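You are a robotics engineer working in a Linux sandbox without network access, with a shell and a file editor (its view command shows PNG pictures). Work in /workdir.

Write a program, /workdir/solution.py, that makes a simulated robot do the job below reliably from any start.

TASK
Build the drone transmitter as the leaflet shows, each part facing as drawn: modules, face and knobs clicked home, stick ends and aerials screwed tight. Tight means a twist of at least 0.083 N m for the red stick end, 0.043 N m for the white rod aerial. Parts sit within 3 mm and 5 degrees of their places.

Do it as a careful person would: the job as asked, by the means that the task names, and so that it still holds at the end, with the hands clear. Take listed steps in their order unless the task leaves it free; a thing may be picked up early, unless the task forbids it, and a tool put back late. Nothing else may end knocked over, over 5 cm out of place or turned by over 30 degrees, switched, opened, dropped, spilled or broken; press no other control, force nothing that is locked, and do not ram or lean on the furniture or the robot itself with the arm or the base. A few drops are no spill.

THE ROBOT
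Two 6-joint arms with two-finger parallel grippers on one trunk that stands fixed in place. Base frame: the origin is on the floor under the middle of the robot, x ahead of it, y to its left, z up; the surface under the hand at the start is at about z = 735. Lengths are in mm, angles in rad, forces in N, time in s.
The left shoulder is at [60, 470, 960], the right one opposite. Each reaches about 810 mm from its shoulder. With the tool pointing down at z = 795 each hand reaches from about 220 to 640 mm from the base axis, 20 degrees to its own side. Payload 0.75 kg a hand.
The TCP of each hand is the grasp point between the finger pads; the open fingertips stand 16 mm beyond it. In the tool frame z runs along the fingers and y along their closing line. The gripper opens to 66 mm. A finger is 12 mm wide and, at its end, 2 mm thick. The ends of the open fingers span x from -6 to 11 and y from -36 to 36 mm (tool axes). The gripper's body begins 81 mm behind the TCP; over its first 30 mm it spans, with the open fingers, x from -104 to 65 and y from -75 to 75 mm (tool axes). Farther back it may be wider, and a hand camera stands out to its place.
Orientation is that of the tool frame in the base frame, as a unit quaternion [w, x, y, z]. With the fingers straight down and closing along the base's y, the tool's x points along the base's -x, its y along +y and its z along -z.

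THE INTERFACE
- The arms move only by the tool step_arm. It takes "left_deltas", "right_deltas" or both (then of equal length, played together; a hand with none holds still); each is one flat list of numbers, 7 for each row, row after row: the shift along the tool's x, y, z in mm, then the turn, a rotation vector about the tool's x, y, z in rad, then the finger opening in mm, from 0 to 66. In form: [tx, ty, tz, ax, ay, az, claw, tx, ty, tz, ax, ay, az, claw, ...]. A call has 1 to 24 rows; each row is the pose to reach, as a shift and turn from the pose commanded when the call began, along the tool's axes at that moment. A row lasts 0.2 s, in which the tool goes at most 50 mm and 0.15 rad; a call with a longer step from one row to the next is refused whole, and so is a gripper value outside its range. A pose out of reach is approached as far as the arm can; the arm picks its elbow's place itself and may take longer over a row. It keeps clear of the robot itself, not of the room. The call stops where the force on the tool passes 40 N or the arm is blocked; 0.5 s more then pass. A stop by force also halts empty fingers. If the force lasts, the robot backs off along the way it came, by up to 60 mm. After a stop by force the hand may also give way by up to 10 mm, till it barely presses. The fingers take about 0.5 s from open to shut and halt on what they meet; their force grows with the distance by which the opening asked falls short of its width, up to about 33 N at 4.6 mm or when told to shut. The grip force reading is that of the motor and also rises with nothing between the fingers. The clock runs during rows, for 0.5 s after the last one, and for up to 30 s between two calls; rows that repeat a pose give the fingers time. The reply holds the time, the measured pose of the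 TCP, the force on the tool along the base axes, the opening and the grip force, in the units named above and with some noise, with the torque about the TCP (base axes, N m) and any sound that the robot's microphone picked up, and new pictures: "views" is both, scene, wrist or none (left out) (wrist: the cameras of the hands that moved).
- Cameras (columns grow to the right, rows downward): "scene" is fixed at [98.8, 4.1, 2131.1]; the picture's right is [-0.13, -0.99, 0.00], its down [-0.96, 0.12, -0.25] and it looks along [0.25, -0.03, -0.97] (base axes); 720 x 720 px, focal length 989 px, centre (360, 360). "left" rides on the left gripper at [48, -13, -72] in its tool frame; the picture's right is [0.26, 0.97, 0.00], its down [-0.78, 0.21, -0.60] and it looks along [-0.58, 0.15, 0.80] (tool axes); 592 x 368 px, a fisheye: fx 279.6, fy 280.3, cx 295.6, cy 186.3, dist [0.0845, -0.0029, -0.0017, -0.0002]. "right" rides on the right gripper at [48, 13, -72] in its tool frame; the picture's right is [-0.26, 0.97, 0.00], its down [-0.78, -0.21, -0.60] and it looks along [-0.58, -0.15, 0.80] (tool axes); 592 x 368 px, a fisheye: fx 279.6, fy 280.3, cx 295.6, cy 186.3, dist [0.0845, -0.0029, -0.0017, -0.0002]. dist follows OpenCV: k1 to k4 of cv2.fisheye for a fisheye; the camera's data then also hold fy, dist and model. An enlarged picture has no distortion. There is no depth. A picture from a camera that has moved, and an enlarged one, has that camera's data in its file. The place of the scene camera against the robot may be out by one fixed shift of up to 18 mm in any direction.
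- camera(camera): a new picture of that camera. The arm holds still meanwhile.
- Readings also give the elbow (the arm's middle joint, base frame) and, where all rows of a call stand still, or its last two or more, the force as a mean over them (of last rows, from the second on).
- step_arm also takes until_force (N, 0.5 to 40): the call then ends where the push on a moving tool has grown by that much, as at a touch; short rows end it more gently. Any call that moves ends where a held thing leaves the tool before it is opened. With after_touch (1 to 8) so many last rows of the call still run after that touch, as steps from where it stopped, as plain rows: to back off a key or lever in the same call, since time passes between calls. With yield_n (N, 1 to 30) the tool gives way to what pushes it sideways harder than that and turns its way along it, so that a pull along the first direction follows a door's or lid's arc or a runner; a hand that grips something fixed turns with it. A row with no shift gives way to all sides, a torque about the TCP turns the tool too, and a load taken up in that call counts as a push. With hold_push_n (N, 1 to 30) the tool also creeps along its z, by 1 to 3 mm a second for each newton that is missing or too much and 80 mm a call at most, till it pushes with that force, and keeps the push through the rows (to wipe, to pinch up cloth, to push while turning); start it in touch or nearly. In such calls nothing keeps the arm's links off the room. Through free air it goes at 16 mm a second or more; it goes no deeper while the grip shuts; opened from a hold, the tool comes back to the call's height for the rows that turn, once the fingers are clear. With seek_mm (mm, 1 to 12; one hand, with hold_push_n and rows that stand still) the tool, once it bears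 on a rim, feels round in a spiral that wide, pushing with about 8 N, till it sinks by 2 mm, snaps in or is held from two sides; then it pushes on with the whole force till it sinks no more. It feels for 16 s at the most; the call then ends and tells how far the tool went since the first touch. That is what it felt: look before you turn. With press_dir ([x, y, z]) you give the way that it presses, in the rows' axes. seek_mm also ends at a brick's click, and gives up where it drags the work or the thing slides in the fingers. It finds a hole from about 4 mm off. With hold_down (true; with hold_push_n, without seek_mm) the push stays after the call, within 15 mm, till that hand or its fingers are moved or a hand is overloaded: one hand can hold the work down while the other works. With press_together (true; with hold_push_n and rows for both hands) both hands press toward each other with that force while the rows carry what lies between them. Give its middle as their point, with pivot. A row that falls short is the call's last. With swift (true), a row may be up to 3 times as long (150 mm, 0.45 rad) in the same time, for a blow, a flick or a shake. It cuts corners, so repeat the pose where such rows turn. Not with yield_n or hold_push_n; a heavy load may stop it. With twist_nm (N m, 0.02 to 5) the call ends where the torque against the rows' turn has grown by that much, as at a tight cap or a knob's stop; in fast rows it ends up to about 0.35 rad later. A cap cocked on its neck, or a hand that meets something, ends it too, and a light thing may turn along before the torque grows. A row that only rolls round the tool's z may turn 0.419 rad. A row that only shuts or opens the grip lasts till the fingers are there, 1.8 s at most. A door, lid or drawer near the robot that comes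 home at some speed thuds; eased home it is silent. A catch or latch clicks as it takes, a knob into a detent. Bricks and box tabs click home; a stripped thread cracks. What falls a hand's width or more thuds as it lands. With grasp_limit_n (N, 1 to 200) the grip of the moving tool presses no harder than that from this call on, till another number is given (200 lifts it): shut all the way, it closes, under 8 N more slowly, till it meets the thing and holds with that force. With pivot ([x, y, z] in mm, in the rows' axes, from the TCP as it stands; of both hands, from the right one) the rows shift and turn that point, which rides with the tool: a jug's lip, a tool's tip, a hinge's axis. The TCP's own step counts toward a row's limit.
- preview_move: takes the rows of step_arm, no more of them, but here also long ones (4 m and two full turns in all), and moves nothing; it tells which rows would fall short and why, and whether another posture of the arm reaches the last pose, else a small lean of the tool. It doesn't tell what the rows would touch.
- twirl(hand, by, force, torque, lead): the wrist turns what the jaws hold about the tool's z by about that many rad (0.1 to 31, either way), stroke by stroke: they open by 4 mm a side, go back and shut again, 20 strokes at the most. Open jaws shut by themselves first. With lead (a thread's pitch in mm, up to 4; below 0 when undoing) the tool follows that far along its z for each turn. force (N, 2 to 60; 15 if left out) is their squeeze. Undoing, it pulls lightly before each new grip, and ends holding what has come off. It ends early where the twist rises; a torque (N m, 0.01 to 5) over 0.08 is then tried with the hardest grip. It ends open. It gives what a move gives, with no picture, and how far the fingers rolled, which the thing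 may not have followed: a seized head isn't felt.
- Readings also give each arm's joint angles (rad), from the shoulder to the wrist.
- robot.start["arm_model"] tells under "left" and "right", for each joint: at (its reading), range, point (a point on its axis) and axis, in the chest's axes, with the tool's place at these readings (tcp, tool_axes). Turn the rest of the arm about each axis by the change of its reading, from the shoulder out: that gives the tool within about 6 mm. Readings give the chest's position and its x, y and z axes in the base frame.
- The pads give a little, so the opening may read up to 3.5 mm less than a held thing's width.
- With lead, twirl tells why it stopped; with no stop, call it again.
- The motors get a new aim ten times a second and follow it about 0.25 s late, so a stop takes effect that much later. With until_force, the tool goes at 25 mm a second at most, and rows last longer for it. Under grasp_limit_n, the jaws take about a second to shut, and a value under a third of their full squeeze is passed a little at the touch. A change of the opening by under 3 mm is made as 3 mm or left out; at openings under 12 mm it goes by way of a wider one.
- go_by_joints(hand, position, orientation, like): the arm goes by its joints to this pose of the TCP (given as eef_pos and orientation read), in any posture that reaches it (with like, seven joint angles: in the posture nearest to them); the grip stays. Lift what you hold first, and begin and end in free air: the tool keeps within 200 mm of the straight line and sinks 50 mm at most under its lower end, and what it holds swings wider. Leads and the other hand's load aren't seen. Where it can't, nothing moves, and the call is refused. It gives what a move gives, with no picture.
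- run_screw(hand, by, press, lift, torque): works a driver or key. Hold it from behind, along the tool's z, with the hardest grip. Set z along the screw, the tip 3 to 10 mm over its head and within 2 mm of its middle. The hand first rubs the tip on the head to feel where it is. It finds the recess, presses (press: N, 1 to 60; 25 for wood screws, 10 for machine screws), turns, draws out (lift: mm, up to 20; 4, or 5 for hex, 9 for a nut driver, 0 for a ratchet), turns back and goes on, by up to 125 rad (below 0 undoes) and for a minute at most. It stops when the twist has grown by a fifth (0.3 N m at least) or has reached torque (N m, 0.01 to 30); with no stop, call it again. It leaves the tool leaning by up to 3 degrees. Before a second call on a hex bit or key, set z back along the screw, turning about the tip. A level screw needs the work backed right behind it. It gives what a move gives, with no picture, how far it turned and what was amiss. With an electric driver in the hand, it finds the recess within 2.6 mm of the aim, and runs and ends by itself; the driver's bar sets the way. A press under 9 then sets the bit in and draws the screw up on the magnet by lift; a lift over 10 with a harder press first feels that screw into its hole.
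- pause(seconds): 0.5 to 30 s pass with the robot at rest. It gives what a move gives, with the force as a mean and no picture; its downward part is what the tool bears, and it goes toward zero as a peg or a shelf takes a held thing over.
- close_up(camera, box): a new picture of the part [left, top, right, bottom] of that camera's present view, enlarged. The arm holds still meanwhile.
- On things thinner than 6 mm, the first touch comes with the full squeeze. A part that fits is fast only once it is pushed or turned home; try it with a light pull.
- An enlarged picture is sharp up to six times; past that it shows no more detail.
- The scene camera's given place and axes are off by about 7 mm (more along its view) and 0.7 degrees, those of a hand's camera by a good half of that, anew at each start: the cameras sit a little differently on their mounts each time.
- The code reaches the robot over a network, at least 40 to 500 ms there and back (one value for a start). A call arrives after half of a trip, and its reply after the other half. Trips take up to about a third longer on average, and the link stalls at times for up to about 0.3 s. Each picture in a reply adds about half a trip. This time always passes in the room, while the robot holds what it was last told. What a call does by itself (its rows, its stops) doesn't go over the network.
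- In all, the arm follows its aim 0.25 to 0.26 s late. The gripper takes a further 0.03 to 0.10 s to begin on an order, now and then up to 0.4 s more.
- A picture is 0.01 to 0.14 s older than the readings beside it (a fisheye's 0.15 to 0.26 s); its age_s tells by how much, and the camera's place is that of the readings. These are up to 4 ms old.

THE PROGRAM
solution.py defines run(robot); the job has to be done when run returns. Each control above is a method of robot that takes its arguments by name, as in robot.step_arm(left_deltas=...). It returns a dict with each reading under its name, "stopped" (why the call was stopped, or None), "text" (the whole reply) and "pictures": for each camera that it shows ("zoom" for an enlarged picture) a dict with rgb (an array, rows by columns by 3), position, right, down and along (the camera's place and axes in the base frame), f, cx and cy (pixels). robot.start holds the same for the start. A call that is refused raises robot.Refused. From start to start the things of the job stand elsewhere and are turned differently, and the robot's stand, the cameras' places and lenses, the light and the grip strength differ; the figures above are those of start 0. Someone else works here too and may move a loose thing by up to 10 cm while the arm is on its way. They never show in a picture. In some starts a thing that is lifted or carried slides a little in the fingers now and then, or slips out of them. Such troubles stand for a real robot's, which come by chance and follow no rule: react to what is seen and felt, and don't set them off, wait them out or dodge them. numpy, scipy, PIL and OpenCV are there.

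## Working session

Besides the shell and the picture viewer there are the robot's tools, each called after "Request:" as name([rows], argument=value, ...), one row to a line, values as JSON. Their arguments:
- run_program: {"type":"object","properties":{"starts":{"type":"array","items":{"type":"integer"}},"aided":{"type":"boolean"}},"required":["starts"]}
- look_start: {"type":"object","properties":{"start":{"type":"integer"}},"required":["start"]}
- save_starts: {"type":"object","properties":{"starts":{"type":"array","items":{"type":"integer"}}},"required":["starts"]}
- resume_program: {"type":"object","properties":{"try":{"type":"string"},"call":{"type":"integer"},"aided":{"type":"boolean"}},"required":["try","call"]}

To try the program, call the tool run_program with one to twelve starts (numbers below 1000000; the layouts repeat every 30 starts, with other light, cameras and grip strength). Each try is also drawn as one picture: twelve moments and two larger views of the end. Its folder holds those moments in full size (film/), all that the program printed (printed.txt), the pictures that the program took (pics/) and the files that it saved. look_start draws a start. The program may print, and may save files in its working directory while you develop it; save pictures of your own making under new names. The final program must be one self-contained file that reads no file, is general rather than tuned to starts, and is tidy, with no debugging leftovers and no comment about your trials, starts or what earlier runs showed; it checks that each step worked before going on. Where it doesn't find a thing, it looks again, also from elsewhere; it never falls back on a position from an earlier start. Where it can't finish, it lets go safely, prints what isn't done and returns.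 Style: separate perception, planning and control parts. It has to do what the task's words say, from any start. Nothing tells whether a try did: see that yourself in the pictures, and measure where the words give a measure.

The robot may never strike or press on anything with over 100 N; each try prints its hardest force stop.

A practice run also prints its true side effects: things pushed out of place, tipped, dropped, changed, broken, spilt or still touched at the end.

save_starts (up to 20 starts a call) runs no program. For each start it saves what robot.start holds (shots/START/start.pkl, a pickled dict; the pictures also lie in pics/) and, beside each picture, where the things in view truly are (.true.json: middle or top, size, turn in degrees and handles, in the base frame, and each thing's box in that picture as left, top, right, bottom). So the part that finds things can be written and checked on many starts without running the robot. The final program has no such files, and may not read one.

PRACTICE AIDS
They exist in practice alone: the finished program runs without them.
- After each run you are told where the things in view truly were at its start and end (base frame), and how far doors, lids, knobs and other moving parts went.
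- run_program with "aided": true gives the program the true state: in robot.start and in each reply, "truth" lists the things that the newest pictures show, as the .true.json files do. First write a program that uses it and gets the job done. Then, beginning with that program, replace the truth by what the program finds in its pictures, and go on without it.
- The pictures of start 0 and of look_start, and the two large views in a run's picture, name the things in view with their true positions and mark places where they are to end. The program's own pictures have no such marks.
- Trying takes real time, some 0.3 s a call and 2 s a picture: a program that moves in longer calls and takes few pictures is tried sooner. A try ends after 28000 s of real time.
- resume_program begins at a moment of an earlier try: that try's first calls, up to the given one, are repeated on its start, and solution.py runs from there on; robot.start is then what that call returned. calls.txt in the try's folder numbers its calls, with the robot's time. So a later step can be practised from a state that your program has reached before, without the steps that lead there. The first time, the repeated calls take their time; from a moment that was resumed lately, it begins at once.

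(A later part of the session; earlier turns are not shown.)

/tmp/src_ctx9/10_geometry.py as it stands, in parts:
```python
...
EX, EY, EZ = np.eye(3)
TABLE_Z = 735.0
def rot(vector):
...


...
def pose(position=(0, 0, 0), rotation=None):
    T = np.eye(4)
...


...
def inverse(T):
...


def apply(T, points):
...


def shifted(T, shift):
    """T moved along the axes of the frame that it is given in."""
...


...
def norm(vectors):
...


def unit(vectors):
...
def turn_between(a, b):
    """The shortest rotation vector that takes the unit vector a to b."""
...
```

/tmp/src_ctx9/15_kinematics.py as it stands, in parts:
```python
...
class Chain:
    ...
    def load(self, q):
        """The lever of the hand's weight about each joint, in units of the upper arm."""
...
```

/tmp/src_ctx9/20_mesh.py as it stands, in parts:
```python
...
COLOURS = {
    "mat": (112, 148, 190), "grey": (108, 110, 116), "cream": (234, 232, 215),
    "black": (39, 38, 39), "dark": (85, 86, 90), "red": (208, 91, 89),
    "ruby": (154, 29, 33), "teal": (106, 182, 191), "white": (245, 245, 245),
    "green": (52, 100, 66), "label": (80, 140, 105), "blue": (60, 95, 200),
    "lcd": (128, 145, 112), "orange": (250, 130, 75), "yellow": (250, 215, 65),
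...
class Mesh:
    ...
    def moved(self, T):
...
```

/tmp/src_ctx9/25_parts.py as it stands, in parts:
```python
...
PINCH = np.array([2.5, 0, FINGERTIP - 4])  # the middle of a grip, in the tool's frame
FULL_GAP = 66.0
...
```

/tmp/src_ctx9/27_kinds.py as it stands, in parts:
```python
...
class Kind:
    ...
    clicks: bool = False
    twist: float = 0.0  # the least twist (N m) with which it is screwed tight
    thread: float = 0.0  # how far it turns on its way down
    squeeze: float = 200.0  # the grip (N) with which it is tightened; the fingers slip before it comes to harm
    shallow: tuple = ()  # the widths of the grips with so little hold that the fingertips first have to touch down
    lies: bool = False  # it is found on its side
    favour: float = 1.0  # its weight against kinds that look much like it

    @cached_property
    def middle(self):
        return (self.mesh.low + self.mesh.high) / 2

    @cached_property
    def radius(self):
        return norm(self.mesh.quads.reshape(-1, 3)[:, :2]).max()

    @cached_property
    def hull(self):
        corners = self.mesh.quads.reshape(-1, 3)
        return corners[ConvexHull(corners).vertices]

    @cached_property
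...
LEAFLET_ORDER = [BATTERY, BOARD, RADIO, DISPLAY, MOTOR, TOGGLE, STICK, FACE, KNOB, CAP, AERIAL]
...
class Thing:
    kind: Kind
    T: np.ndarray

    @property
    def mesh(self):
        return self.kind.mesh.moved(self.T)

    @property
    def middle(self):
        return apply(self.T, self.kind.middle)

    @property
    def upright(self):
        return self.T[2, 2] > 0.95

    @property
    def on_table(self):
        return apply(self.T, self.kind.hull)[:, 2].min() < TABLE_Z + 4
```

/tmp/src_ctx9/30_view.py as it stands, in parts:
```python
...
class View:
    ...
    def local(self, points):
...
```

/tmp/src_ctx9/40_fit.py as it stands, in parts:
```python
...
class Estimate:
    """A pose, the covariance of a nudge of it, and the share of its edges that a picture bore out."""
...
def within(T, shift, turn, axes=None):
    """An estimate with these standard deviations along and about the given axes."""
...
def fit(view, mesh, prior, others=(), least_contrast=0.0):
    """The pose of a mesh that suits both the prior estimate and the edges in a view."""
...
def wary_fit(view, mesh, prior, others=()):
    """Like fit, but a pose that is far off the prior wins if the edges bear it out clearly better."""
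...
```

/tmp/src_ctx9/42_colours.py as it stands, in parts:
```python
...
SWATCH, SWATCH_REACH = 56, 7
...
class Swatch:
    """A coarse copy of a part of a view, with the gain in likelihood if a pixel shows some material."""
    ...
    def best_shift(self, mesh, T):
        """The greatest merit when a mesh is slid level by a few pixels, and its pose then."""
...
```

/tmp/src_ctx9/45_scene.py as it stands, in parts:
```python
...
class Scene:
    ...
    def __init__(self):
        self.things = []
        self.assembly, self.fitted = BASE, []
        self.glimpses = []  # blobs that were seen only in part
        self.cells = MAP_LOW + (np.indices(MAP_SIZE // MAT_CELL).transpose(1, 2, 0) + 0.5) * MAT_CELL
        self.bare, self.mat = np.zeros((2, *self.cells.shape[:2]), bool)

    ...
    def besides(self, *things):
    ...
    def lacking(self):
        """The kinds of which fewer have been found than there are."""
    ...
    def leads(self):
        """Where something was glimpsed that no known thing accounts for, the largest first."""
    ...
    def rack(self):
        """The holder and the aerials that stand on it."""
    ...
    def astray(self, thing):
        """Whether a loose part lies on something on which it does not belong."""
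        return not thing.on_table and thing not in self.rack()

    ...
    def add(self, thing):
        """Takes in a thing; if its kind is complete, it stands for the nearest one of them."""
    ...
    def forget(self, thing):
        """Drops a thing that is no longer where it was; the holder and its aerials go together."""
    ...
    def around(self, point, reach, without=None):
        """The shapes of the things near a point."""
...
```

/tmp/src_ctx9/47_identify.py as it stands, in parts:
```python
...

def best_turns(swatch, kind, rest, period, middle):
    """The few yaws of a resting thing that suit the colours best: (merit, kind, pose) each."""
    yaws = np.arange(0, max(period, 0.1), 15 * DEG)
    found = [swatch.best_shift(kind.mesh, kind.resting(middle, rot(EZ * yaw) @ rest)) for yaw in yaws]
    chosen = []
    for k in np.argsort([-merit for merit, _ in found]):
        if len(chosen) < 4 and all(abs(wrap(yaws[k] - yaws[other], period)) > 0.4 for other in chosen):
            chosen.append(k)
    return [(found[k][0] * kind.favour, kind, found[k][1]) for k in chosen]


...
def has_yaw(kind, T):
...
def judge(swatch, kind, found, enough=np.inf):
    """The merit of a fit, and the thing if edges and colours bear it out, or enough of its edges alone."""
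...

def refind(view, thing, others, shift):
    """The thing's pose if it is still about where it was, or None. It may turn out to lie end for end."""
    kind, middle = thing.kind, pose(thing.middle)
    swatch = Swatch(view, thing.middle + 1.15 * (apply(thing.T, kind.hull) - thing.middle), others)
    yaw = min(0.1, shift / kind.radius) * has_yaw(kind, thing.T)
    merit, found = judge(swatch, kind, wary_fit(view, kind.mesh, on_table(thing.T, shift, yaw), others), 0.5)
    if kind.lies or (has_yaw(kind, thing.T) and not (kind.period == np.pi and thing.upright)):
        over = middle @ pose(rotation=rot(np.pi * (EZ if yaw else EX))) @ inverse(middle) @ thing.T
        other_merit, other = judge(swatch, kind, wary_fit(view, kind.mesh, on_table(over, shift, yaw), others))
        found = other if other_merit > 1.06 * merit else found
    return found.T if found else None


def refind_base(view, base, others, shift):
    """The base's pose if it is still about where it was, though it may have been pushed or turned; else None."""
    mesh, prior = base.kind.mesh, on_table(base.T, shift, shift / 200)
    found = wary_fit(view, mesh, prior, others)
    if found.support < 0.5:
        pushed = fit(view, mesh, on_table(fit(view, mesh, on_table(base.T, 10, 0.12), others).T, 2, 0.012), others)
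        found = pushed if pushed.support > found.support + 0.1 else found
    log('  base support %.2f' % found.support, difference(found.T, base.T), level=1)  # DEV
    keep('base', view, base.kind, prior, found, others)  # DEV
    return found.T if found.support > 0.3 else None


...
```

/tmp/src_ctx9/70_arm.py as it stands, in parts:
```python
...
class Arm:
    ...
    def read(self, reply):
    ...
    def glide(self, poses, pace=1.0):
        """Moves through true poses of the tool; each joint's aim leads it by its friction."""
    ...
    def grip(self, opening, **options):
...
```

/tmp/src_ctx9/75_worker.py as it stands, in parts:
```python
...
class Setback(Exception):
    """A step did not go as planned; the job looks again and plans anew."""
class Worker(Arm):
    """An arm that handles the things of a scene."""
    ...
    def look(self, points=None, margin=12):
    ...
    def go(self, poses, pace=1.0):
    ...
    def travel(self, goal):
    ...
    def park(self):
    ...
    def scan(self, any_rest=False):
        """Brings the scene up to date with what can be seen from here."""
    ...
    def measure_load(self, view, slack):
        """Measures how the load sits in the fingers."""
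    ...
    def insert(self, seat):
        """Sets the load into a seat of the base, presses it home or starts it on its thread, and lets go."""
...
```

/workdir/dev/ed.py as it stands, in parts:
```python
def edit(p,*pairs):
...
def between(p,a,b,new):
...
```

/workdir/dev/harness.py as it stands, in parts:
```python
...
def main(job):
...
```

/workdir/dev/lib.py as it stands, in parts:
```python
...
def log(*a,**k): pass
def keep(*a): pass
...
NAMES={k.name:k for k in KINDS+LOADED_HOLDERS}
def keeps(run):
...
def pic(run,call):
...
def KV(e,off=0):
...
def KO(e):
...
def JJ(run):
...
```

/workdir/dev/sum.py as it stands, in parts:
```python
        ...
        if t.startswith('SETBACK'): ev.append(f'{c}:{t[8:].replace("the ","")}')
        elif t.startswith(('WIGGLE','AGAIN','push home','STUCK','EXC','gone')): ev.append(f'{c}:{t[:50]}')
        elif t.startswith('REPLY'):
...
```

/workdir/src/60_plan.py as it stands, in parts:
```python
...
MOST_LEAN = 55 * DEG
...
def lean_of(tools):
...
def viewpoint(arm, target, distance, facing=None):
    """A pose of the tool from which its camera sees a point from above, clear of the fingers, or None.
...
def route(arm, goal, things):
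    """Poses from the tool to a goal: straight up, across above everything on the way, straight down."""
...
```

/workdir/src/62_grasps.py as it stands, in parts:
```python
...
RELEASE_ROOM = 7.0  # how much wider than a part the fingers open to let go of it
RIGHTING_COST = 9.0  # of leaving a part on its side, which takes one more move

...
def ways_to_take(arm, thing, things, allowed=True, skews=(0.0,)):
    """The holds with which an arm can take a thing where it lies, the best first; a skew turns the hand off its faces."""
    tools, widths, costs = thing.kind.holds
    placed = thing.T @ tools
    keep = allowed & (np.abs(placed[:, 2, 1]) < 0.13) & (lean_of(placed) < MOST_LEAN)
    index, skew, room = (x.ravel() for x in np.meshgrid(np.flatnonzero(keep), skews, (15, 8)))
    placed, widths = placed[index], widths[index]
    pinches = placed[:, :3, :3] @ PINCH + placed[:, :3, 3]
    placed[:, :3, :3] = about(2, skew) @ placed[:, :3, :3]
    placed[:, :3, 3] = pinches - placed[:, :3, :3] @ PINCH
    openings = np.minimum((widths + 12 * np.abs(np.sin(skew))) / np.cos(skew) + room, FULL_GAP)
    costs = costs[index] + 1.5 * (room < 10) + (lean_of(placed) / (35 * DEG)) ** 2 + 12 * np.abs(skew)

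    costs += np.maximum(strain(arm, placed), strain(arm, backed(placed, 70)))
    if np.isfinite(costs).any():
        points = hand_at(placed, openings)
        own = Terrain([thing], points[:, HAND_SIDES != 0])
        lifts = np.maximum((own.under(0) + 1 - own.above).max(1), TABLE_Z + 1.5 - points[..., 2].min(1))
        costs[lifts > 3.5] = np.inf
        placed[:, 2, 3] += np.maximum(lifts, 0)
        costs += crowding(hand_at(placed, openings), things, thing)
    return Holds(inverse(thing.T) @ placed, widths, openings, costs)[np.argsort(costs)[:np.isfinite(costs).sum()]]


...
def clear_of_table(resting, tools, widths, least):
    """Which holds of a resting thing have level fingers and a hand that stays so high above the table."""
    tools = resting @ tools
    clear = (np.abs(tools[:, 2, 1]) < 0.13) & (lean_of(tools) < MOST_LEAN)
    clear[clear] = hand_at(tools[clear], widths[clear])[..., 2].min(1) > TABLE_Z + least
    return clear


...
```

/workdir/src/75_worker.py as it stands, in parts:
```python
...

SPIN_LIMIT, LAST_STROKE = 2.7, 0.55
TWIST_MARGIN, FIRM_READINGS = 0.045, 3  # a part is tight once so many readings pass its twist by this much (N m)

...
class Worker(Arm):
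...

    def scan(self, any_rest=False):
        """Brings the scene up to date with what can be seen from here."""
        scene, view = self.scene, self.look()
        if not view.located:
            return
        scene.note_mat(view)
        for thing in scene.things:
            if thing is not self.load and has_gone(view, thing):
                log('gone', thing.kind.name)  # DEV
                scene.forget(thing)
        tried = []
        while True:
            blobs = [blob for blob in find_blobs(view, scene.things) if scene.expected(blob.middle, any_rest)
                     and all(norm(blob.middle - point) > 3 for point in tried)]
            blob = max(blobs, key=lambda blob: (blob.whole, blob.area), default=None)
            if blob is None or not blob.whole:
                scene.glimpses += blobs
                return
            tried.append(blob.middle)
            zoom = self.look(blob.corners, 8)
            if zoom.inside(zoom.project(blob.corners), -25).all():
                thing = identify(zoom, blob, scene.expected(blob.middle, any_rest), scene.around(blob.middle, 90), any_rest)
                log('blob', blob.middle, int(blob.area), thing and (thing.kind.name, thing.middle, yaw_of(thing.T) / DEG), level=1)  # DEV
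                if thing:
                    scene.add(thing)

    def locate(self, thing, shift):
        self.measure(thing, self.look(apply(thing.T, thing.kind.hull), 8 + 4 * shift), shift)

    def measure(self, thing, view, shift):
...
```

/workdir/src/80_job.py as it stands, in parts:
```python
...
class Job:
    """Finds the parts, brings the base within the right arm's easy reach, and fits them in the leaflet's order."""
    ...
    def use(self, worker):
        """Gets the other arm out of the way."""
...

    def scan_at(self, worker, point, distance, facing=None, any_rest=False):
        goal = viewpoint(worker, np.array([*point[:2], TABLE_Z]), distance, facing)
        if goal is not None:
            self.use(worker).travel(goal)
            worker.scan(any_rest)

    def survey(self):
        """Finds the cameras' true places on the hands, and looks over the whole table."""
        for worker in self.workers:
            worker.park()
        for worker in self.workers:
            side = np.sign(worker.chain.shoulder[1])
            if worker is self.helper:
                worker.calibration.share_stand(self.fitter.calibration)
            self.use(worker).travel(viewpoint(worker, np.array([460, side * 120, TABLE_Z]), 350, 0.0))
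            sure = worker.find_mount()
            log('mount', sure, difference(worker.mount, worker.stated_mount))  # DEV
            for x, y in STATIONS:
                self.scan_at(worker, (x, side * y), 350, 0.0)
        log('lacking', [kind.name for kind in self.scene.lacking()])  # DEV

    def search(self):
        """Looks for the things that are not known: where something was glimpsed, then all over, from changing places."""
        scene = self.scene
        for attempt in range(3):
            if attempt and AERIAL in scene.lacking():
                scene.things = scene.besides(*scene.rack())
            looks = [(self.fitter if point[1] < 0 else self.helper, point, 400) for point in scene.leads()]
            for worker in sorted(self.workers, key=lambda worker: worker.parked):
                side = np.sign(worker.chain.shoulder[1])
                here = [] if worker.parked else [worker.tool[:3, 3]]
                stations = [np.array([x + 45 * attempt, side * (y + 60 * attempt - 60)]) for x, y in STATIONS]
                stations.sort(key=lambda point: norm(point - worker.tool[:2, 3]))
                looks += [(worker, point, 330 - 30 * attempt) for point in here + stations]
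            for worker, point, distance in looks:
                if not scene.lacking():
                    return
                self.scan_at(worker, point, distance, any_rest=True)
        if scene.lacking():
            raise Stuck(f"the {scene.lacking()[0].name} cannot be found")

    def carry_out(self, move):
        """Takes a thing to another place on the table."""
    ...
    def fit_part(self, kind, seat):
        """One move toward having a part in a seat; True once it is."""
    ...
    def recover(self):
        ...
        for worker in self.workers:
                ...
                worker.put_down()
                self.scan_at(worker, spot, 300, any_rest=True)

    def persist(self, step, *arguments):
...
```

View /tmp/m.png

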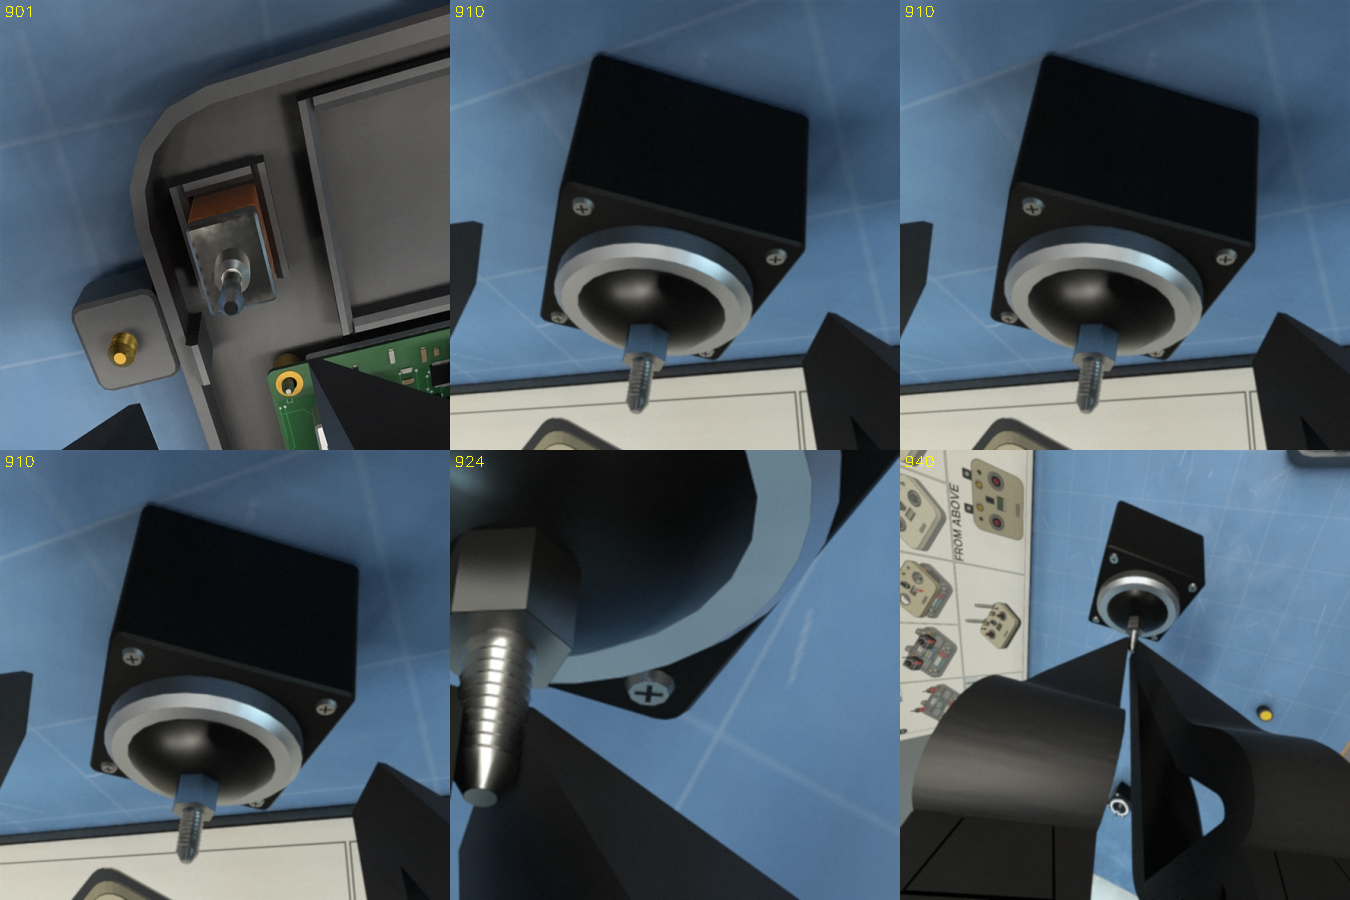

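```bash
cd /workdir; sed -n 1,75p src/20_mesh.py; python3 - <<'E'
exec(open('/workdir/dev/lib.py').read())
J=[j for j in JJ('038_start62') if 916<=j['call']<=922]
print([(j['call'],j['stopped']) for j in J][:3])
print(pic('038_start62',924)[1].keys())
E
sed -n 916,921p runs/038_start62/calls.txt | cut -c1-200; ls runs/038_start62 | head -20 | tr '\n' ' '
```

```text
# =============================================================================
# Shapes
# =============================================================================

# The colour of each material's level faces, under a light that makes the mat look as given.
COLOURS = {
    "mat": (112, 148, 190), "grey": (108, 110, 116), "cream": (234, 232, 215),
    "black": (39, 38, 39), "dark": (85, 86, 90), "red": (208, 91, 89),
    "ruby": (154, 29, 33), "teal": (106, 182, 191), "white": (245, 245, 245),
    "green": (52, 100, 66), "label": (80, 140, 105), "blue": (60, 95, 200),
    "lcd": (128, 145, 112), "orange": (250, 130, 75), "yellow": (250, 215, 65),
    "brass": (187, 149, 69), "steel": (190, 190, 194), "bore": (61, 11, 15),
    "open": (80, 105, 135), "finger": (35, 37, 42),
}
MATERIAL = {name: index for index, name in enumerate(COLOURS)}
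ALBEDO = np.array(list(COLOURS.values()), np.float32)
SHINE = np.array([{"mat": 0, "open": 0, "brass": 2, "steel": 2.5}.get(name, 1) for name in COLOURS])


class Mesh:
    """Flat quads with a material each, and the edges between them."""

    def __init__(self, quads, material, edges, sides, crease):
        self.quads, self.material = quads, material
        self.edges, self.sides, self.crease = edges, sides, crease
        cross = np.cross(quads[:, 2] - quads[:, 0], quads[:, 3] - quads[:, 1])
        self.normals, self.areas = unit(cross), norm(cross) / 2
        corners = quads.reshape(-1, 3)
        self.low, self.high = corners.min(0), corners.max(0)

    def moved(self, T):
        return Mesh(apply(T, self.quads), self.material, apply(T, self.edges), self.sides, self.crease)

    def at(self, x=0.0, y=0.0, z=0.0):
        return self.moved(pose((x, y, z)))

    def surface(self, spacing):
        """Points all over the quads, at most spacing apart."""
        points = []
        for a, b, c, d in self.quads:
            u = np.linspace(0, 1, 2 + int(max(norm(b - a), norm(c - d)) / spacing))[:, None, None]
            v = np.linspace(0, 1, 2 + int(max(norm(d - a), norm(c - b)) / spacing))[None, :, None]
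            points.append(((a + u * (b - a)) * (1 - v) + (d + u * (c - d)) * v).reshape(-1, 3))
        points = np.concatenate(points)
        return points[np.unique(np.round(points / (0.6 * spacing)), axis=0, return_index=True)[1]]


def join(*meshes):
    first = np.cumsum([0] + [len(m.quads) for m in meshes])
    return Mesh(np.concatenate([m.quads for m in meshes]), np.concatenate([m.material for m in meshes]),
                np.concatenate([m.edges for m in meshes]),
                np.concatenate([m.sides + n for m, n in zip(meshes, first)]),
                np.concatenate([m.crease for m in meshes]))


def loft(rings, materials, bottom=None, top=None):
    """A skin through rings of points (anticlockwise, outside first), with optional caps."""
    rings = np.asarray(rings, float)
    count, n = rings.shape[:2]
    i, j = np.arange(n), np.roll(np.arange(n), -1)
    quads = [np.stack([a[i], a[j], b[j], b[i]], 1) for a, b in zip(rings, rings[1:])]
    names = [name for name in materials for _ in i]
    bands = [band * n + i for band in range(count - 1)]
    ends = []
    for name, ring, band in ((bottom, rings[0][::-1], 0), (top, rings[-1], -1)):
        if name is None:
            ends.append(bands[band] if bands else np.zeros(n, int))
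            continue
        ends.append(np.full(n, len(names)))
        k = np.arange(n // 2 - 1)
        quads.append(np.stack([ring[k], ring[k + 1], ring[n - 2 - k], ring[n - 1 - k]], 1))
        names += [name] * len(k)
    faces = [ends[0]] + bands + [ends[1]]
    edges = [np.stack([ring[i], ring[j]], 1) for ring in rings]
[(916, None), (917, None), (918, 'stopped in row 4 (left hand): the held thing left the tool; the commanded pose is now the measured one')]
dict_keys(['position', 'right', 'down', 'along', 'f', 'cx', 'cy', 'age_s'])
916 1262.5 s step_arm
917 1264.2 s step_arm
918 1266.0 s step_arm
919 1271.5 s step_arm
920 1273.8 s step_arm
921 1274.7 s go_by_joints
calls.txt ck_116.pkl ck_149.pkl ck_185.pkl ck_221.pkl ck_261.pkl ck_290.pkl ck_326.pkl ck_374.pkl ck_421.pkl ck_462.pkl ck_507.pkl ck_548.pkl ck_594.pkl ck_635.pkl ck_678.pkl ck_721.pkl ck_74.pkl ck_760.pkl ck_810.pkl 
```

```bash
cd /workdir && cat src/25_parts.py; sed -n 75,140p src/20_mesh.py
```

```text
def pocket(half_x, half_y, floor, rim, wall, chamfer, material):
    profile = [(wall, floor), (wall, rim), (chamfer, rim), (0, rim - chamfer), (0, floor)]
    return prism(half_x, half_y, profile, material)


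def base_mesh():
    floor = 6.0
    pin = lathe([(1.6, floor), (1.6, 16.4), (0.8, 20)], "grey", top="grey", facets=10)
    return join(
        prism(85, 70, [(0, 0), (0, 19.8), (-3, 19.8), (-3, floor)], "grey", 22, 5, "grey", "grey"),
        pair(pocket(22.35, 20.35, floor, 13.9, 3.2, 1.5, "grey"), 52, 8),
        pair(pocket(9.35, 7.35, floor, 13.9, 3.2, 1.5, "grey"), 56, 51),
        pocket(29.35, 15.35, floor, 13.9, 3.2, 1.5, "grey").at(0, -47),
        patch(5.5, 14.1, floor, "red").at(23, -47),
        pair(lathe([(11.5, floor), (11.5, 13.6), (9.5, 13.6), (8.3, 11), (8.3, floor)], "grey"), 56, -43),
        pair(pin, 18.5, 47), pair(pin, 18.5, -19),
        pair(box(11, 10, 0, 18.8, "grey", 3.2, 3), 40, 81),
        pair(lathe([(2.8, 18.8), (2.8, 25.9), (1.3, 27.8)], "brass", top="brass", facets=16), 40, 81),
        pair(box(6.1, 1.6, floor, 25.6, "grey"), 32, 65.3),
        pair(box(6.5, 1.6, floor, 25.6, "grey"), 39.6, -65.3),
        pair(box(1.7, 6, floor, 25.6, "grey"), 80.5, -24))


def face_mesh():
    top = 19.0
    bezel = [(21.4, top), (21.4, top + 0.05), (18.9, top + 0.05), (18.9, top + 0.03)]
    return join(
        box(85, 70, 0, top, "cream", 22, 5),
        pair(lathe(bezel, "dark", top="open", facets=32), 52, 8),
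        pair(disc(4.4, top, "open", 16), 56, 51),
        patch(16.7, 10.6, top, "open").at(0, -4),
        box(7.8, 11.8, top, 32.7, "dark", 2.8, 2).at(0, 25),
        pair(lathe([(2.95, top), (2.95, 24.9), (1.3, 26.9)], "steel", top="steel", facets=16), 27, 52),
        *[patch(0.7, 6, top, "dark").at(4 * k, -53) for k in range(-4, 5)])


def battery_mesh():
    return join(box(29, 14.95, 0, 23.5, "teal", 3, 3), box(5.3, 15, 0, 23.6, "red", 3, 3).at(23.75),
                patch(20.1, 10.2, 23.6, "white").at(-4.9))


def board_mesh():
    under, top = 8.4, 9.9
    foot = join(lathe([(3.6, 0), (3.6, under)], "brass", bottom="brass", facets=12),
                lathe([(3.6, top + 0.03), (1.7, top + 0.03)], "brass", top="bore", facets=12))
    return join(
        box(22.85, 38, under, top, "green", 1.9, 2), pair(foot, 18.5, 33), pair(foot, 18.5, -33),
        pocket(12.2, 7.2, top, 15.9, 2.8, 1.2, "blue").at(0, -18),
        pocket(9.15, 6.15, top, 15.9, 2.8, 1.2, "white").at(0, 19))


def display_mesh():
    under, top = 6.2, 18.6
    return join(box(12, 6.5, 0, under, "black"), box(18.9, 12.85, under, top, "blue"),
                patch(16.6, 7.6, top, "lcd").at(0, 3.4), patch(16.6, 2.9, top, "white").at(0, -8.5))


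def radio_mesh():
    under, top = 6.3, 16.8
    return join(box(9, 5.7, 0, under, "black"), box(14.85, 9.85, under, top, "steel"),
                lathe([(2.6, top), (2.6, 17.7)], "brass", top="brass", facets=16))


def motor_mesh():
    return join(lathe([(8, 0), (8, 18.9), (7, 20.1)], "steel", "steel", "steel"),
                lathe([(5.5, 20.6), (5.5, 26)], "brass", "brass", "brass"))


def toggle_mesh():
    body = [(0, 0), (0, 25), (0, 28.8, "steel"), (-0.7, 29.5)]
    lever = [(3.2, 29.5), (3.2, 35.8), (1.25, 36.9), (2.15, 49.9), (1.2, 52.3)]
    return join(prism(9, 7, body, "orange", bottom="orange", top="steel"), lathe(lever, "steel", top="steel", facets=16))


def stick_mesh():
    top = 28.6
    screw = disc(1.55, top, "steel", 10)
    label = patch(11, 6.1, 0, "label").moved(pose((0, -19.75, 16.6), rot(EX * np.pi / 2)))
    gimbal = [(18, top), (18, 31.9), (16.5, 33.5), (13.3, 33.5), (10.3, 36.1, "black"), (4, 38)]
    return join(
        box(21.75, 19.75, 0, top, "black", 1.2, 2),
        label, label.moved(flat_pose(0, 0, 0, np.pi)),
        pair(screw, 18, 16), pair(screw, 18, -16),
        lathe(gimbal, "steel", top="black", facets=32),
        lathe([(3.8, 38), (3.8, 43.5)], "steel", top="steel", facets=12),
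        lathe([(1.95, 43.5), (1.95, 51.2), (0.4, 53.7)], "steel", top="steel", facets=12))


def knob_mesh():
    return join(lathe([(8.7, 0), (8.7, 15.2)], "black", "black", "dark"), disc(6.25, 15.2, "yellow"),
                disc(3.5, 0, "bore", 12).moved(pose(rotation=rot(EX * np.pi))))


def cap_mesh():
    profile = [(3.3, 0), (6.15, 0), (6.15, 11.8), (5.85, 12.1), (6.15, 12.4), (6.15, 18)]
    return lathe(profile, "ruby", "bore", "ruby")


def aerial_mesh():
    profile = [(6.95, 0), (6.95, 13.2), (6.95, 60, "white"), (5.6, 91), (3, 95.3)]
    return lathe(profile, "brass", "brass", "white")


def holder_mesh():
    return prism(44.5, 19.5, [(0, 0), (0, 10)], "grey", 4, 3, "grey", "white")


def finger_mesh(side):
    """One finger in the tool's frame, with the gripper shut."""
    sections = [(-84, -17, 23, 8, 27.5), (-64, -19, 25, 8, 27.5), (-54, -26.1, 26.2, 7, 28.2),
                (-44, -23, 23, 6, 25.2), (-35, -19.5, 18.4, 5, 24.4), (FINGERTIP, -1.7, 8.2, 0.05, 1.8)]
    rings = []
    for z, x0, x1, inner, outer in sections:
        y0, y1 = sorted((side * inner, side * outer))
        rings.append([(x1, y1, z), (x0, y1, z), (x0, y0, z), (x1, y0, z)])
    return loft(rings, ["finger"] * 5, "finger", "finger")


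FINGERTIP = 16.0
PINCH = np.array([2.5, 0, FINGERTIP - 4])  # the middle of a grip, in the tool's frame
FULL_GAP = 66.0
FINGERS = {side: finger_mesh(side) for side in (-1, 1)}


def fingers_mesh(gap):
    return join(*[mesh.at(y=side * gap / 2) for side, mesh in FINGERS.items()])
    edges = [np.stack([ring[i], ring[j]], 1) for ring in rings]
    sides = [np.stack(pair, 1) for pair in zip(faces, faces[1:])]
    edges += [np.stack([a[j], b[j]], 1) for a, b in zip(rings, rings[1:])]
    sides += [np.stack([band[i], band[j]], 1) for band in bands]
    mesh = Mesh(np.concatenate(quads), np.array([MATERIAL[name] for name in names]),
                np.concatenate(edges), np.concatenate(sides), None)
    a, b = mesh.sides.T
    mesh.crease = ((a == b) | (mesh.material[a] != mesh.material[b])
                   | ((mesh.normals[a] * mesh.normals[b]).sum(1) < np.cos(35 * DEG)))
    return mesh


def outline(half_x, half_y, radius, z, steps):
    """A rectangle with corners rounded in so many steps; sharp with none."""
    points = []
    for quarter, (sx, sy) in enumerate(((1, 1), (-1, 1), (-1, -1), (1, -1))):
        if steps == 0:
            points.append((sx * half_x, sy * half_y, z))
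            continue
        for angle in (quarter + np.linspace(0, 1, steps + 1)) * np.pi / 2:
            points.append((sx * (half_x - radius) + radius * np.cos(angle),
                           sy * (half_y - radius) + radius * np.sin(angle), z))
    return points


def bands_of(profile, material):
    """Each step of a profile may name the material that is used from the band before it on."""
    names = []
    for step in profile[1:]:
        material = step[2] if len(step) > 2 else material
        names.append(material)
    return names


def prism(half_x, half_y, profile, material, radius=0.0, steps=0, bottom=None, top=None):
    """A (rounded) rectangle swept along a profile of (outward offset, z)."""
    rings = [outline(half_x + o, half_y + o, max(radius + o, 0.2), z, steps) for o, z, *_ in profile]
    return loft(rings, bands_of(profile, material), bottom, top)


def lathe(profile, material, bottom=None, top=None, facets=24):
    """A round body from a profile of (radius, z)."""
    angles = np.arange(facets) * 2 * np.pi / facets
    rings = [np.c_[r * np.cos(angles), r * np.sin(angles), np.full(facets, z)] for r, z, *_ in profile]
    return loft(rings, bands_of(profile, material), bottom, top)


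def box(half_x, half_y, z0, z1, material, radius=0.0, steps=0):
    return prism(half_x, half_y, [(0, z0), (0, z1)], material, radius, steps, material, material)


def patch(half_x, half_y, z, material):
    return prism(half_x, half_y, [(0, z + 0.03)], material, top=material)


def disc(radius, z, material, facets=24):
    return lathe([(radius, z + 0.03)], material, top=material, facets=facets)


def pair(mesh, x, y):
    return join(mesh.at(-x, y), mesh.at(x, y))
```

```bash
cd /workdir && python3 - <<'E'
exec(open('/workdir/dev/lib.py').read())
K=[e for e in keeps('038_start62') if 905<e['call']<960]
for e in K[:8]:
    q=e['hand'].astype(float); n=len(q)//2
    d=norm(q[:n].reshape(-1,3)[:,None]-q[n:].reshape(-1,3)[None]).min()
    print(e['call'],e['tag'],e['what'],'gap %.2f'%(d-0.1),'%.2f'%e['found'][2])
E
grep -h "gap 0\.\|gap [0-3]\.[0-9]* of" runs/03[4-8]*/log.txt | cut -c1-60 | awk '{print $3,$4,$5,$6}' | sort | uniq -c | sort -rn | head
```

```text
907 judge stick unit gap 54.00 0.62
910 judge stick unit gap 54.00 0.60
929 judge stick unit gap 2.80 0.08
929 judge stick unit gap 2.80 0.06
929 judge stick unit gap 2.80 0.13
929 judge stick unit gap 2.80 0.07
929 judge stick unit gap 2.80 0.07
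929 judge stick unit gap 2.80 0.12
      4 gap 2.5 of 3.0
      2 gap 3.2 of 3.0
      2 gap 2.7 of 4.0
      2 gap 2.6 of 3.0
      2 gap 2.3 of 3.0
      2 gap 2.2 of 3.0
      1 gap 3.4 of 3.0
      1 gap 3.3 of 3.0
      1 gap 2.8 of 4.0
      1 gap 2.7 of 3.0
```

```bash
cd /workdir && cat > src/48_astray.py <<'E'


# =============================================================================
# Perception: a part that lies any way on or against other things
# =============================================================================

CUBE = np.array(list(itertools.product((-1, 1), repeat=3)))
TUMBLES = 600  # how many turns of a part are tried


def suspects(view, kind, point, others):
    """The few points near a given one at which the colours suit a kind better than they suit the known things."""
    swatch = Swatch(view, point + CUBE * (70 + kind.size / 2 + 50, 70 + kind.size / 2 + 50, 0), others)
    shares = np.bincount(kind.mesh.material, kind.mesh.areas, len(COLOURS)) / kind.mesh.areas.sum()
    gain = np.log(shares @ np.exp(swatch.gain.reshape(len(COLOURS), 2, -1).max(1))).reshape(SWATCH, SWATCH)
    blur = 0.4 * kind.size * view.f / view.local(point)[2] / swatch.step
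    gain = cv2.GaussianBlur(np.maximum(gain, 0), (0, 0), blur, borderType=cv2.BORDER_CONSTANT)
    peaks = np.flatnonzero((gain == cv2.dilate(gain, np.ones((5, 5)))) & (gain > 0.4 * gain.max()))
    peaks = peaks[np.argsort(-gain.ravel()[peaks])[:4]]
    rays = swatch.rays[peaks] @ view.T[:3, :3].T
    depths = np.minimum(swatch.depth[peaks], (TABLE_Z - view.T[2, 3]) / rays[:, 2])
    return view.T[:3, 3] + rays * (depths[:, None] - 12)


def likely_poses(swatch, kind, point):
    """The few poses of a thing near a point that suit the colours best."""
    dice = np.random.default_rng(0)

    def tried(middle, rotation):
        return swatch.best_shift(kind.mesh, pose(middle - rotation @ kind.middle, rotation))

    def varied(T, spread):
        return tried(apply(T, kind.middle), rot(dice.normal(0, spread, 3)) @ T[:3, :3])

    guesses = [tried(point, rot(dice.normal(0, 0.3, 3)) @ rot(EZ * dice.uniform(0, 2 * np.pi)) @ rest)
               for (rest, _), _ in zip(itertools.cycle(kind.rests), range(TUMBLES))]
    for spread, count in ((0.2, 30), (0.1, 15), (0.05, 8)):
        guesses.sort(key=lambda guess: -guess[0])
        guesses = [max([guess] + [varied(guess[1], spread) for _ in range(10)], key=lambda guess: guess[0])
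                   for guess in guesses[:count]]
    return [T for _, T in guesses]


def find_astray(view, kind, point, others):
    """The merit of the best pose for a thing near a point of an enlarged view, and the thing or None."""
    behind = [mesh.moved(pose(-view.T[:3, 3], 2 * np.eye(3))) for mesh in others]  # they look the same but hide nothing
    rough, exact = (Swatch(view, point + CUBE * (kind.size + 12, kind.size + 12, 0), meshes) for meshes in (behind, others))
    results = []
    for T in likely_poses(rough, kind, point):
        sight = rot(turn_between(EZ, unit(point - view.T[:3, 3])))
        prior = loosely(kind, T, 1 + kind.size / 25, 0.08)
        prior.cov[:3, :3] += np.outer(sight[:, 2], sight[:, 2]) * 12 ** 2
        found = fit(view, kind.mesh, loosely(kind, fit(view, kind.mesh, prior, behind).T, 2, 0.04), others)
        results.append(judge(exact, kind, found))
    return max(results, key=lambda result: result[0])
E
cat > /tmp/e2.py <<'E'
exec(open('/workdir/dev/ed.py').read())
edit('src/48_astray.py',('''        sight = rot(turn_between(EZ, unit(point - view.T[:3, 3])))
''',''),('np.outer(sight[:, 2], sight[:, 2]) * 12 ** 2','np.outer(sight, sight) * 12 ** 2'),
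('''    results = []
''','''    sight, results = unit(point - view.T[:3, 3]), []
'''),('(70 + kind.size / 2 + 50, 70 + kind.size / 2 + 50, 0)','(120 + kind.size / 2)'),('(kind.size + 12, kind.size + 12, 0)','(kind.size + 12)'),
('CUBE = np.array(list(itertools.product((-1, 1), repeat=3)))','SQUARE = np.array([(-1, -1, 0), (1, -1, 0), (1, 1, 0), (-1, 1, 0)])'),('CUBE','SQUARE'))
edit('src/27_kinds.py',('''    @cached_property
    def hull(self):''','''    @cached_property
    def size(self):
        return norm(self.hull - self.middle).max()

    @cached_property
    def hull(self):'''),('''    @property
    def on_table(self):''','''    @property
    def askew(self):
        """Whether it rests neither on a flat side nor, if it is round, on its curved one."""
        upward = np.abs(self.T[2, :3])
        return upward.max() < 0.995 if self.kind.period else 0.15 < upward[2] < 0.995

    @property
    def on_table(self):'''))
edit('src/45_scene.py',('''        return not thing.on_table and thing not in self.rack()''','''        return (thing.askew or not thing.on_table) and thing not in self.rack()'''),
('lies on something on which','lies on or against something where'))
between('src/47_identify.py','def refind(view','def refind_base','''def refind(view, thing, others, shift, astray):
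    """The thing's pose if it is still about where it was, or None. It may turn out to lie end for end."""
    kind = thing.kind
    swatch = Swatch(view, thing.middle + 1.15 * (apply(thing.T, kind.hull) - thing.middle), others)
    yaw = min(0.1, shift / kind.radius) * has_yaw(kind, thing.T)

    def near(T):
        return wary_fit(view, kind.mesh, loosely(kind, T, shift, shift / 50) if astray else on_table(T, shift, yaw), others)

    merit, found = judge(swatch, kind, near(thing.T), 0.5)
    if kind.lies or (yaw and not (kind.period == np.pi and thing.upright)):
        over = rot(np.pi * np.eye(3)[np.abs(thing.T[2, :3 if kind.period else 2]).argmax()])
        other_merit, other = judge(swatch, kind, near(thing.T @ pose(kind.middle - over @ kind.middle, over)))
        found = other if other_merit > 1.06 * merit else found
    return found.T if found else None


''')
edit('src/47_identify.py',('''def best_turns(''','''def loosely(kind, T, shift, turn):
    """The estimate for a thing that may lie any way; a round one is left as it is turned about its axis."""
    return within(T, shift, [turn, turn, turn * bool(kind.period)], T)


def best_turns('''))
edit('src/75_worker.py',('''        scene = self.scene
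        T = (refind_base if thing.kind is scene.assembly else refind)(view, thing, scene.around(thing.middle, 60, thing), shift)
''','''        scene, others = self.scene, self.scene.around(thing.middle, 60, thing)
        if thing.kind is scene.assembly:
            T = refind_base(view, thing, others, shift)
        else:
            T = refind(view, thing, others, shift, scene.astray(thing))
'''),('''    def locate(self, thing, shift):''','''    def rummage(self, point):
        """Looks for the lacking parts on and against the things around a point."""
        scene, view = self.scene, self.look()
        for kind in scene.lacking():
            if kind in LEAFLET_ORDER:
                others = scene.around(point, 200)
                results = [find_astray(self.look(spot + SQUARE * (kind.size + 12), 4), kind, spot, others)
                           for spot in suspects(view, kind, point, others)]
                _, thing = max(results, key=lambda result: result[0], default=(0, None))
                log('rummage', kind.name, point, [int(merit) for merit, _ in results], thing and (thing.middle, thing.T[2, :3]))  # DEV
                keep('rummage', view, kind, Estimate(pose(point), None), Estimate(thing and thing.T, None), others)  # DEV
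                if thing:
                    scene.add(thing)

    def locate(self, thing, shift):'''))
between('src/75_worker.py','    @property\n    def slipped','    def scan(','''    @property
    def slipped(self):
        return self.load is not None and self.gap < max(self.held_gap - 2.5, EMPTY_GAP)

    def check_load(self):
        """Gives up a load that has slipped, unless the shutting fingers have caught it again by its top."""
        if not self.slipped:
            return
        thing, T = self.load, self.tool @ self.grasp
        if self.gap < EMPTY_GAP:
            self.load, self.opening = None, FULL_GAP
            self.scene.forget(thing)
        else:
            fall = apply(T, thing.kind.hull)[:, 2].max() - apply(self.tool, PINCH)[2] - 4
            self.grasp, self.held_gap = inverse(self.tool) @ shifted(T, -EZ * max(fall, 0)), self.gap
            self.measure_load(self.look(apply(self.tool @ self.grasp, thing.kind.hull), 30), 4.0)
        raise Setback(f"the {thing.kind.name} slipped")

''')
edit('src/75_worker.py',('''SPIN_LIMIT, LAST_STROKE = 2.7, 0.55
''','''EMPTY_GAP = 1.0  # fingers that shut farther hold nothing
SPIN_LIMIT, LAST_STROKE = 2.7, 0.55
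'''))
edit('src/62_grasps.py',('''    keep = allowed & (np.abs(placed[:, 2, 1]) < 0.13) & (lean_of(placed) < MOST_LEAN)
''','''    keep = allowed & (np.abs(placed[:, 2, 1]) < (0.6 if thing.askew else LEVEL)) & (lean_of(placed) < MOST_LEAN)
'''),('''(np.abs(tools[:, 2, 1]) < 0.13)''','''(np.abs(tools[:, 2, 1]) < LEVEL)'''),
('''RIGHTING_COST = 9.0''','''LEVEL = 0.13  # the most slope of the fingers' closing line at a thing that rests on the table
RIGHTING_COST = 9.0'''))
between('src/80_job.py','    def scan_at(','    def survey(','''    def scan_at(self, worker, point, distance, facing=None, any_rest=False):
        """Looks at a place on the table; False if the arm cannot get a view of it."""
        goal = viewpoint(worker, np.array([*point[:2], TABLE_Z]), distance, facing)
        if goal is not None:
            self.use(worker).travel(goal)
            worker.scan(any_rest)
        return goal is not None

    def rummage_at(self, worker, point, facing=None):
        if self.scan_at(worker, point, 300, facing, any_rest=True):
            worker.rummage(np.array([*point[:2], TABLE_Z]))

    def nearest_to(self, point):
        return self.fitter if point[1] < 0 else self.helper

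''')
edit('src/80_job.py',('''[(self.fitter if point[1] < 0 else self.helper, point, 400) for''','''[(self.nearest_to(point), point, 400) for'''),
('''                self.scan_at(worker, point, distance, any_rest=True)
''','''                self.scan_at(worker, point, distance, any_rest=True)
            for point in scene.leads() + [thing.middle for thing in scene.things if thing.kind.radius > 60]:
                if scene.lacking():
                    self.rummage_at(self.nearest_to(point), point, (0.0, 1.3, -1.3)[attempt])
'''),('''                self.scan_at(worker, spot, 300, any_rest=True)
''','''                self.rummage_at(worker, spot)
'''))
edit('src/75_worker.py',('''                if thing:
                    scene.add(thing)

    def rummage''','''                if thing:
                    scene.add(thing)
                else:
                    scene.glimpses.append(blob)

    def rummage'''))
edit('src/45_scene.py',('# blobs that were seen only in part','# blobs that were seen only in part or could not be told'))
E
python3 /tmp/e2.py && python3 dev/build.py && cat > /tmp/t_ast.py <<'E'
exec(open('/workdir/dev/lib.py').read())
K=[e for e in keeps(sys.argv[1]) if e['tag']=='inspect']
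ims=[]
for e in K[:17]:
    if e['what'] in ('stick end','aerial') and len(ims)>14: pass
    kind=NAMES[e['what']]; v=KV(e); O=KO(e); T=e['found'][0]; mid=apply(T,kind.middle)
    t0=time.time(); m,th=find_astray(v,kind,mid+(3,-3,5),O)
    print(kind.name,'%.0f'%m,th and (np.round(th.middle-mid,1), round(np.degrees(np.arccos(th.T[:3,2]@T[:3,2])))),'%.1fs'%(time.time()-t0))
E
python3 /tmp/t_ast.py 038_start70 2>&1 | tail -20 | cut -c1-200
```

```text
2783 lines {}
battery 302 (array([-0. , -0. ,  0.1]), 1) 1.2s
board 237 (array([ 0.,  0., -0.]), 0) 1.3s
radio module 169 (array([ 0.8,  1. , -2.4]), 6) 0.9s
display module 431 (array([ 0.1,  0.1, -0.4]), 3) 1.1s
motor 86 (array([ 1. ,  0.8, -0.1]), 10) 1.0s
motor 95 (array([0.1, 1.3, 0.8]), 11) 1.2s
toggle switch 28 (array([-0. , -0. ,  0.2]), 0) 1.0s
toggle switch 0 None 1.0s
stick unit 202 (array([-3.3, -7.3, -2.5]), 174) 1.4s
stick unit 174 (array([1.1, 8.6, 8.3]), 165) 1.5s
face 153 (array([-0.,  0., -0.]), 0) 1.9s
knob 346 (array([-0.,  0.,  0.]), 0) 1.1s
knob 212 (array([ 0., -0., -0.]), 0) 1.0s
stick end 174 (array([-0.1, -0.8,  4.2]), 10) 1.0s
stick end 195 (array([0.9, 1.4, 9.2]), 15) 1.0s
aerial 27 (array([0. , 0. , 0.2]), 0) 1.1s
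aerial 0 None 1.2s
```

```bash
cd /workdir && cat > dev/exp_drop.py <<'E'
EVERY = 2
def experiment(job):
    seed = int(abs(job.fitter.robot.start['right_eef_pos'][0] * 10)) + int(abs(job.fitter.robot.start['left_eef_pos'][1] * 10))
    dice = np.random.default_rng(seed); dropped = set(); insert = Worker.insert; fit_part = Job.fit_part
    def dropping(self, seat):
        base, kind = self.scene.base, self.load.kind
        if (job.done + seed) % EVERY == 0 and job.done not in dropped:
            dropped.add(job.done)
            goal = shifted(base.T @ seat, EZ * (kind.gates[-1] + 45)) @ inverse(self.grasp)
            way = route(self, goal, self.scene.besides(self.load)); self.parked = False
            back = dice.uniform(10, 110)
            k = max([0] + [i for i, T in enumerate(way) if norm((T - goal)[:2, 3]) > back])
            self.go(way[:k + 1]); log('INJECT drop', kind.name, 'at', apply(inverse(base.T), (self.tool @ self.grasp)[:3, 3]))
            self.opening = min(self.gap + 10, 66); self.glide(way[k + 1:k + 2] or way[-1:]); self.grip(0); self.check_load()
        insert(self, seat)
    def forgetting(self, kind, seat):
        done = fit_part(self, kind, seat)
        if done and (job.done + seed) % 9 == 1:
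            log('INJECT forget base'); self.scene.forget(self.scene.base); self.fitter.park()
        return done
    Worker.insert, Job.fit_part, Worker.tighten = dropping, forgetting, lambda *a: True
    main(job)
E
sed -i "s/elif t.startswith(('WIGGLE'/elif t.startswith(('INJECT','rummage')): ev.append(f'{c}:{t[:95]}')\n        elif t.startswith(('WIGGLE'/" dev/sum.py && python3 dev/build.py dev/exp_drop.py
```

```text
2807 lines {}
```

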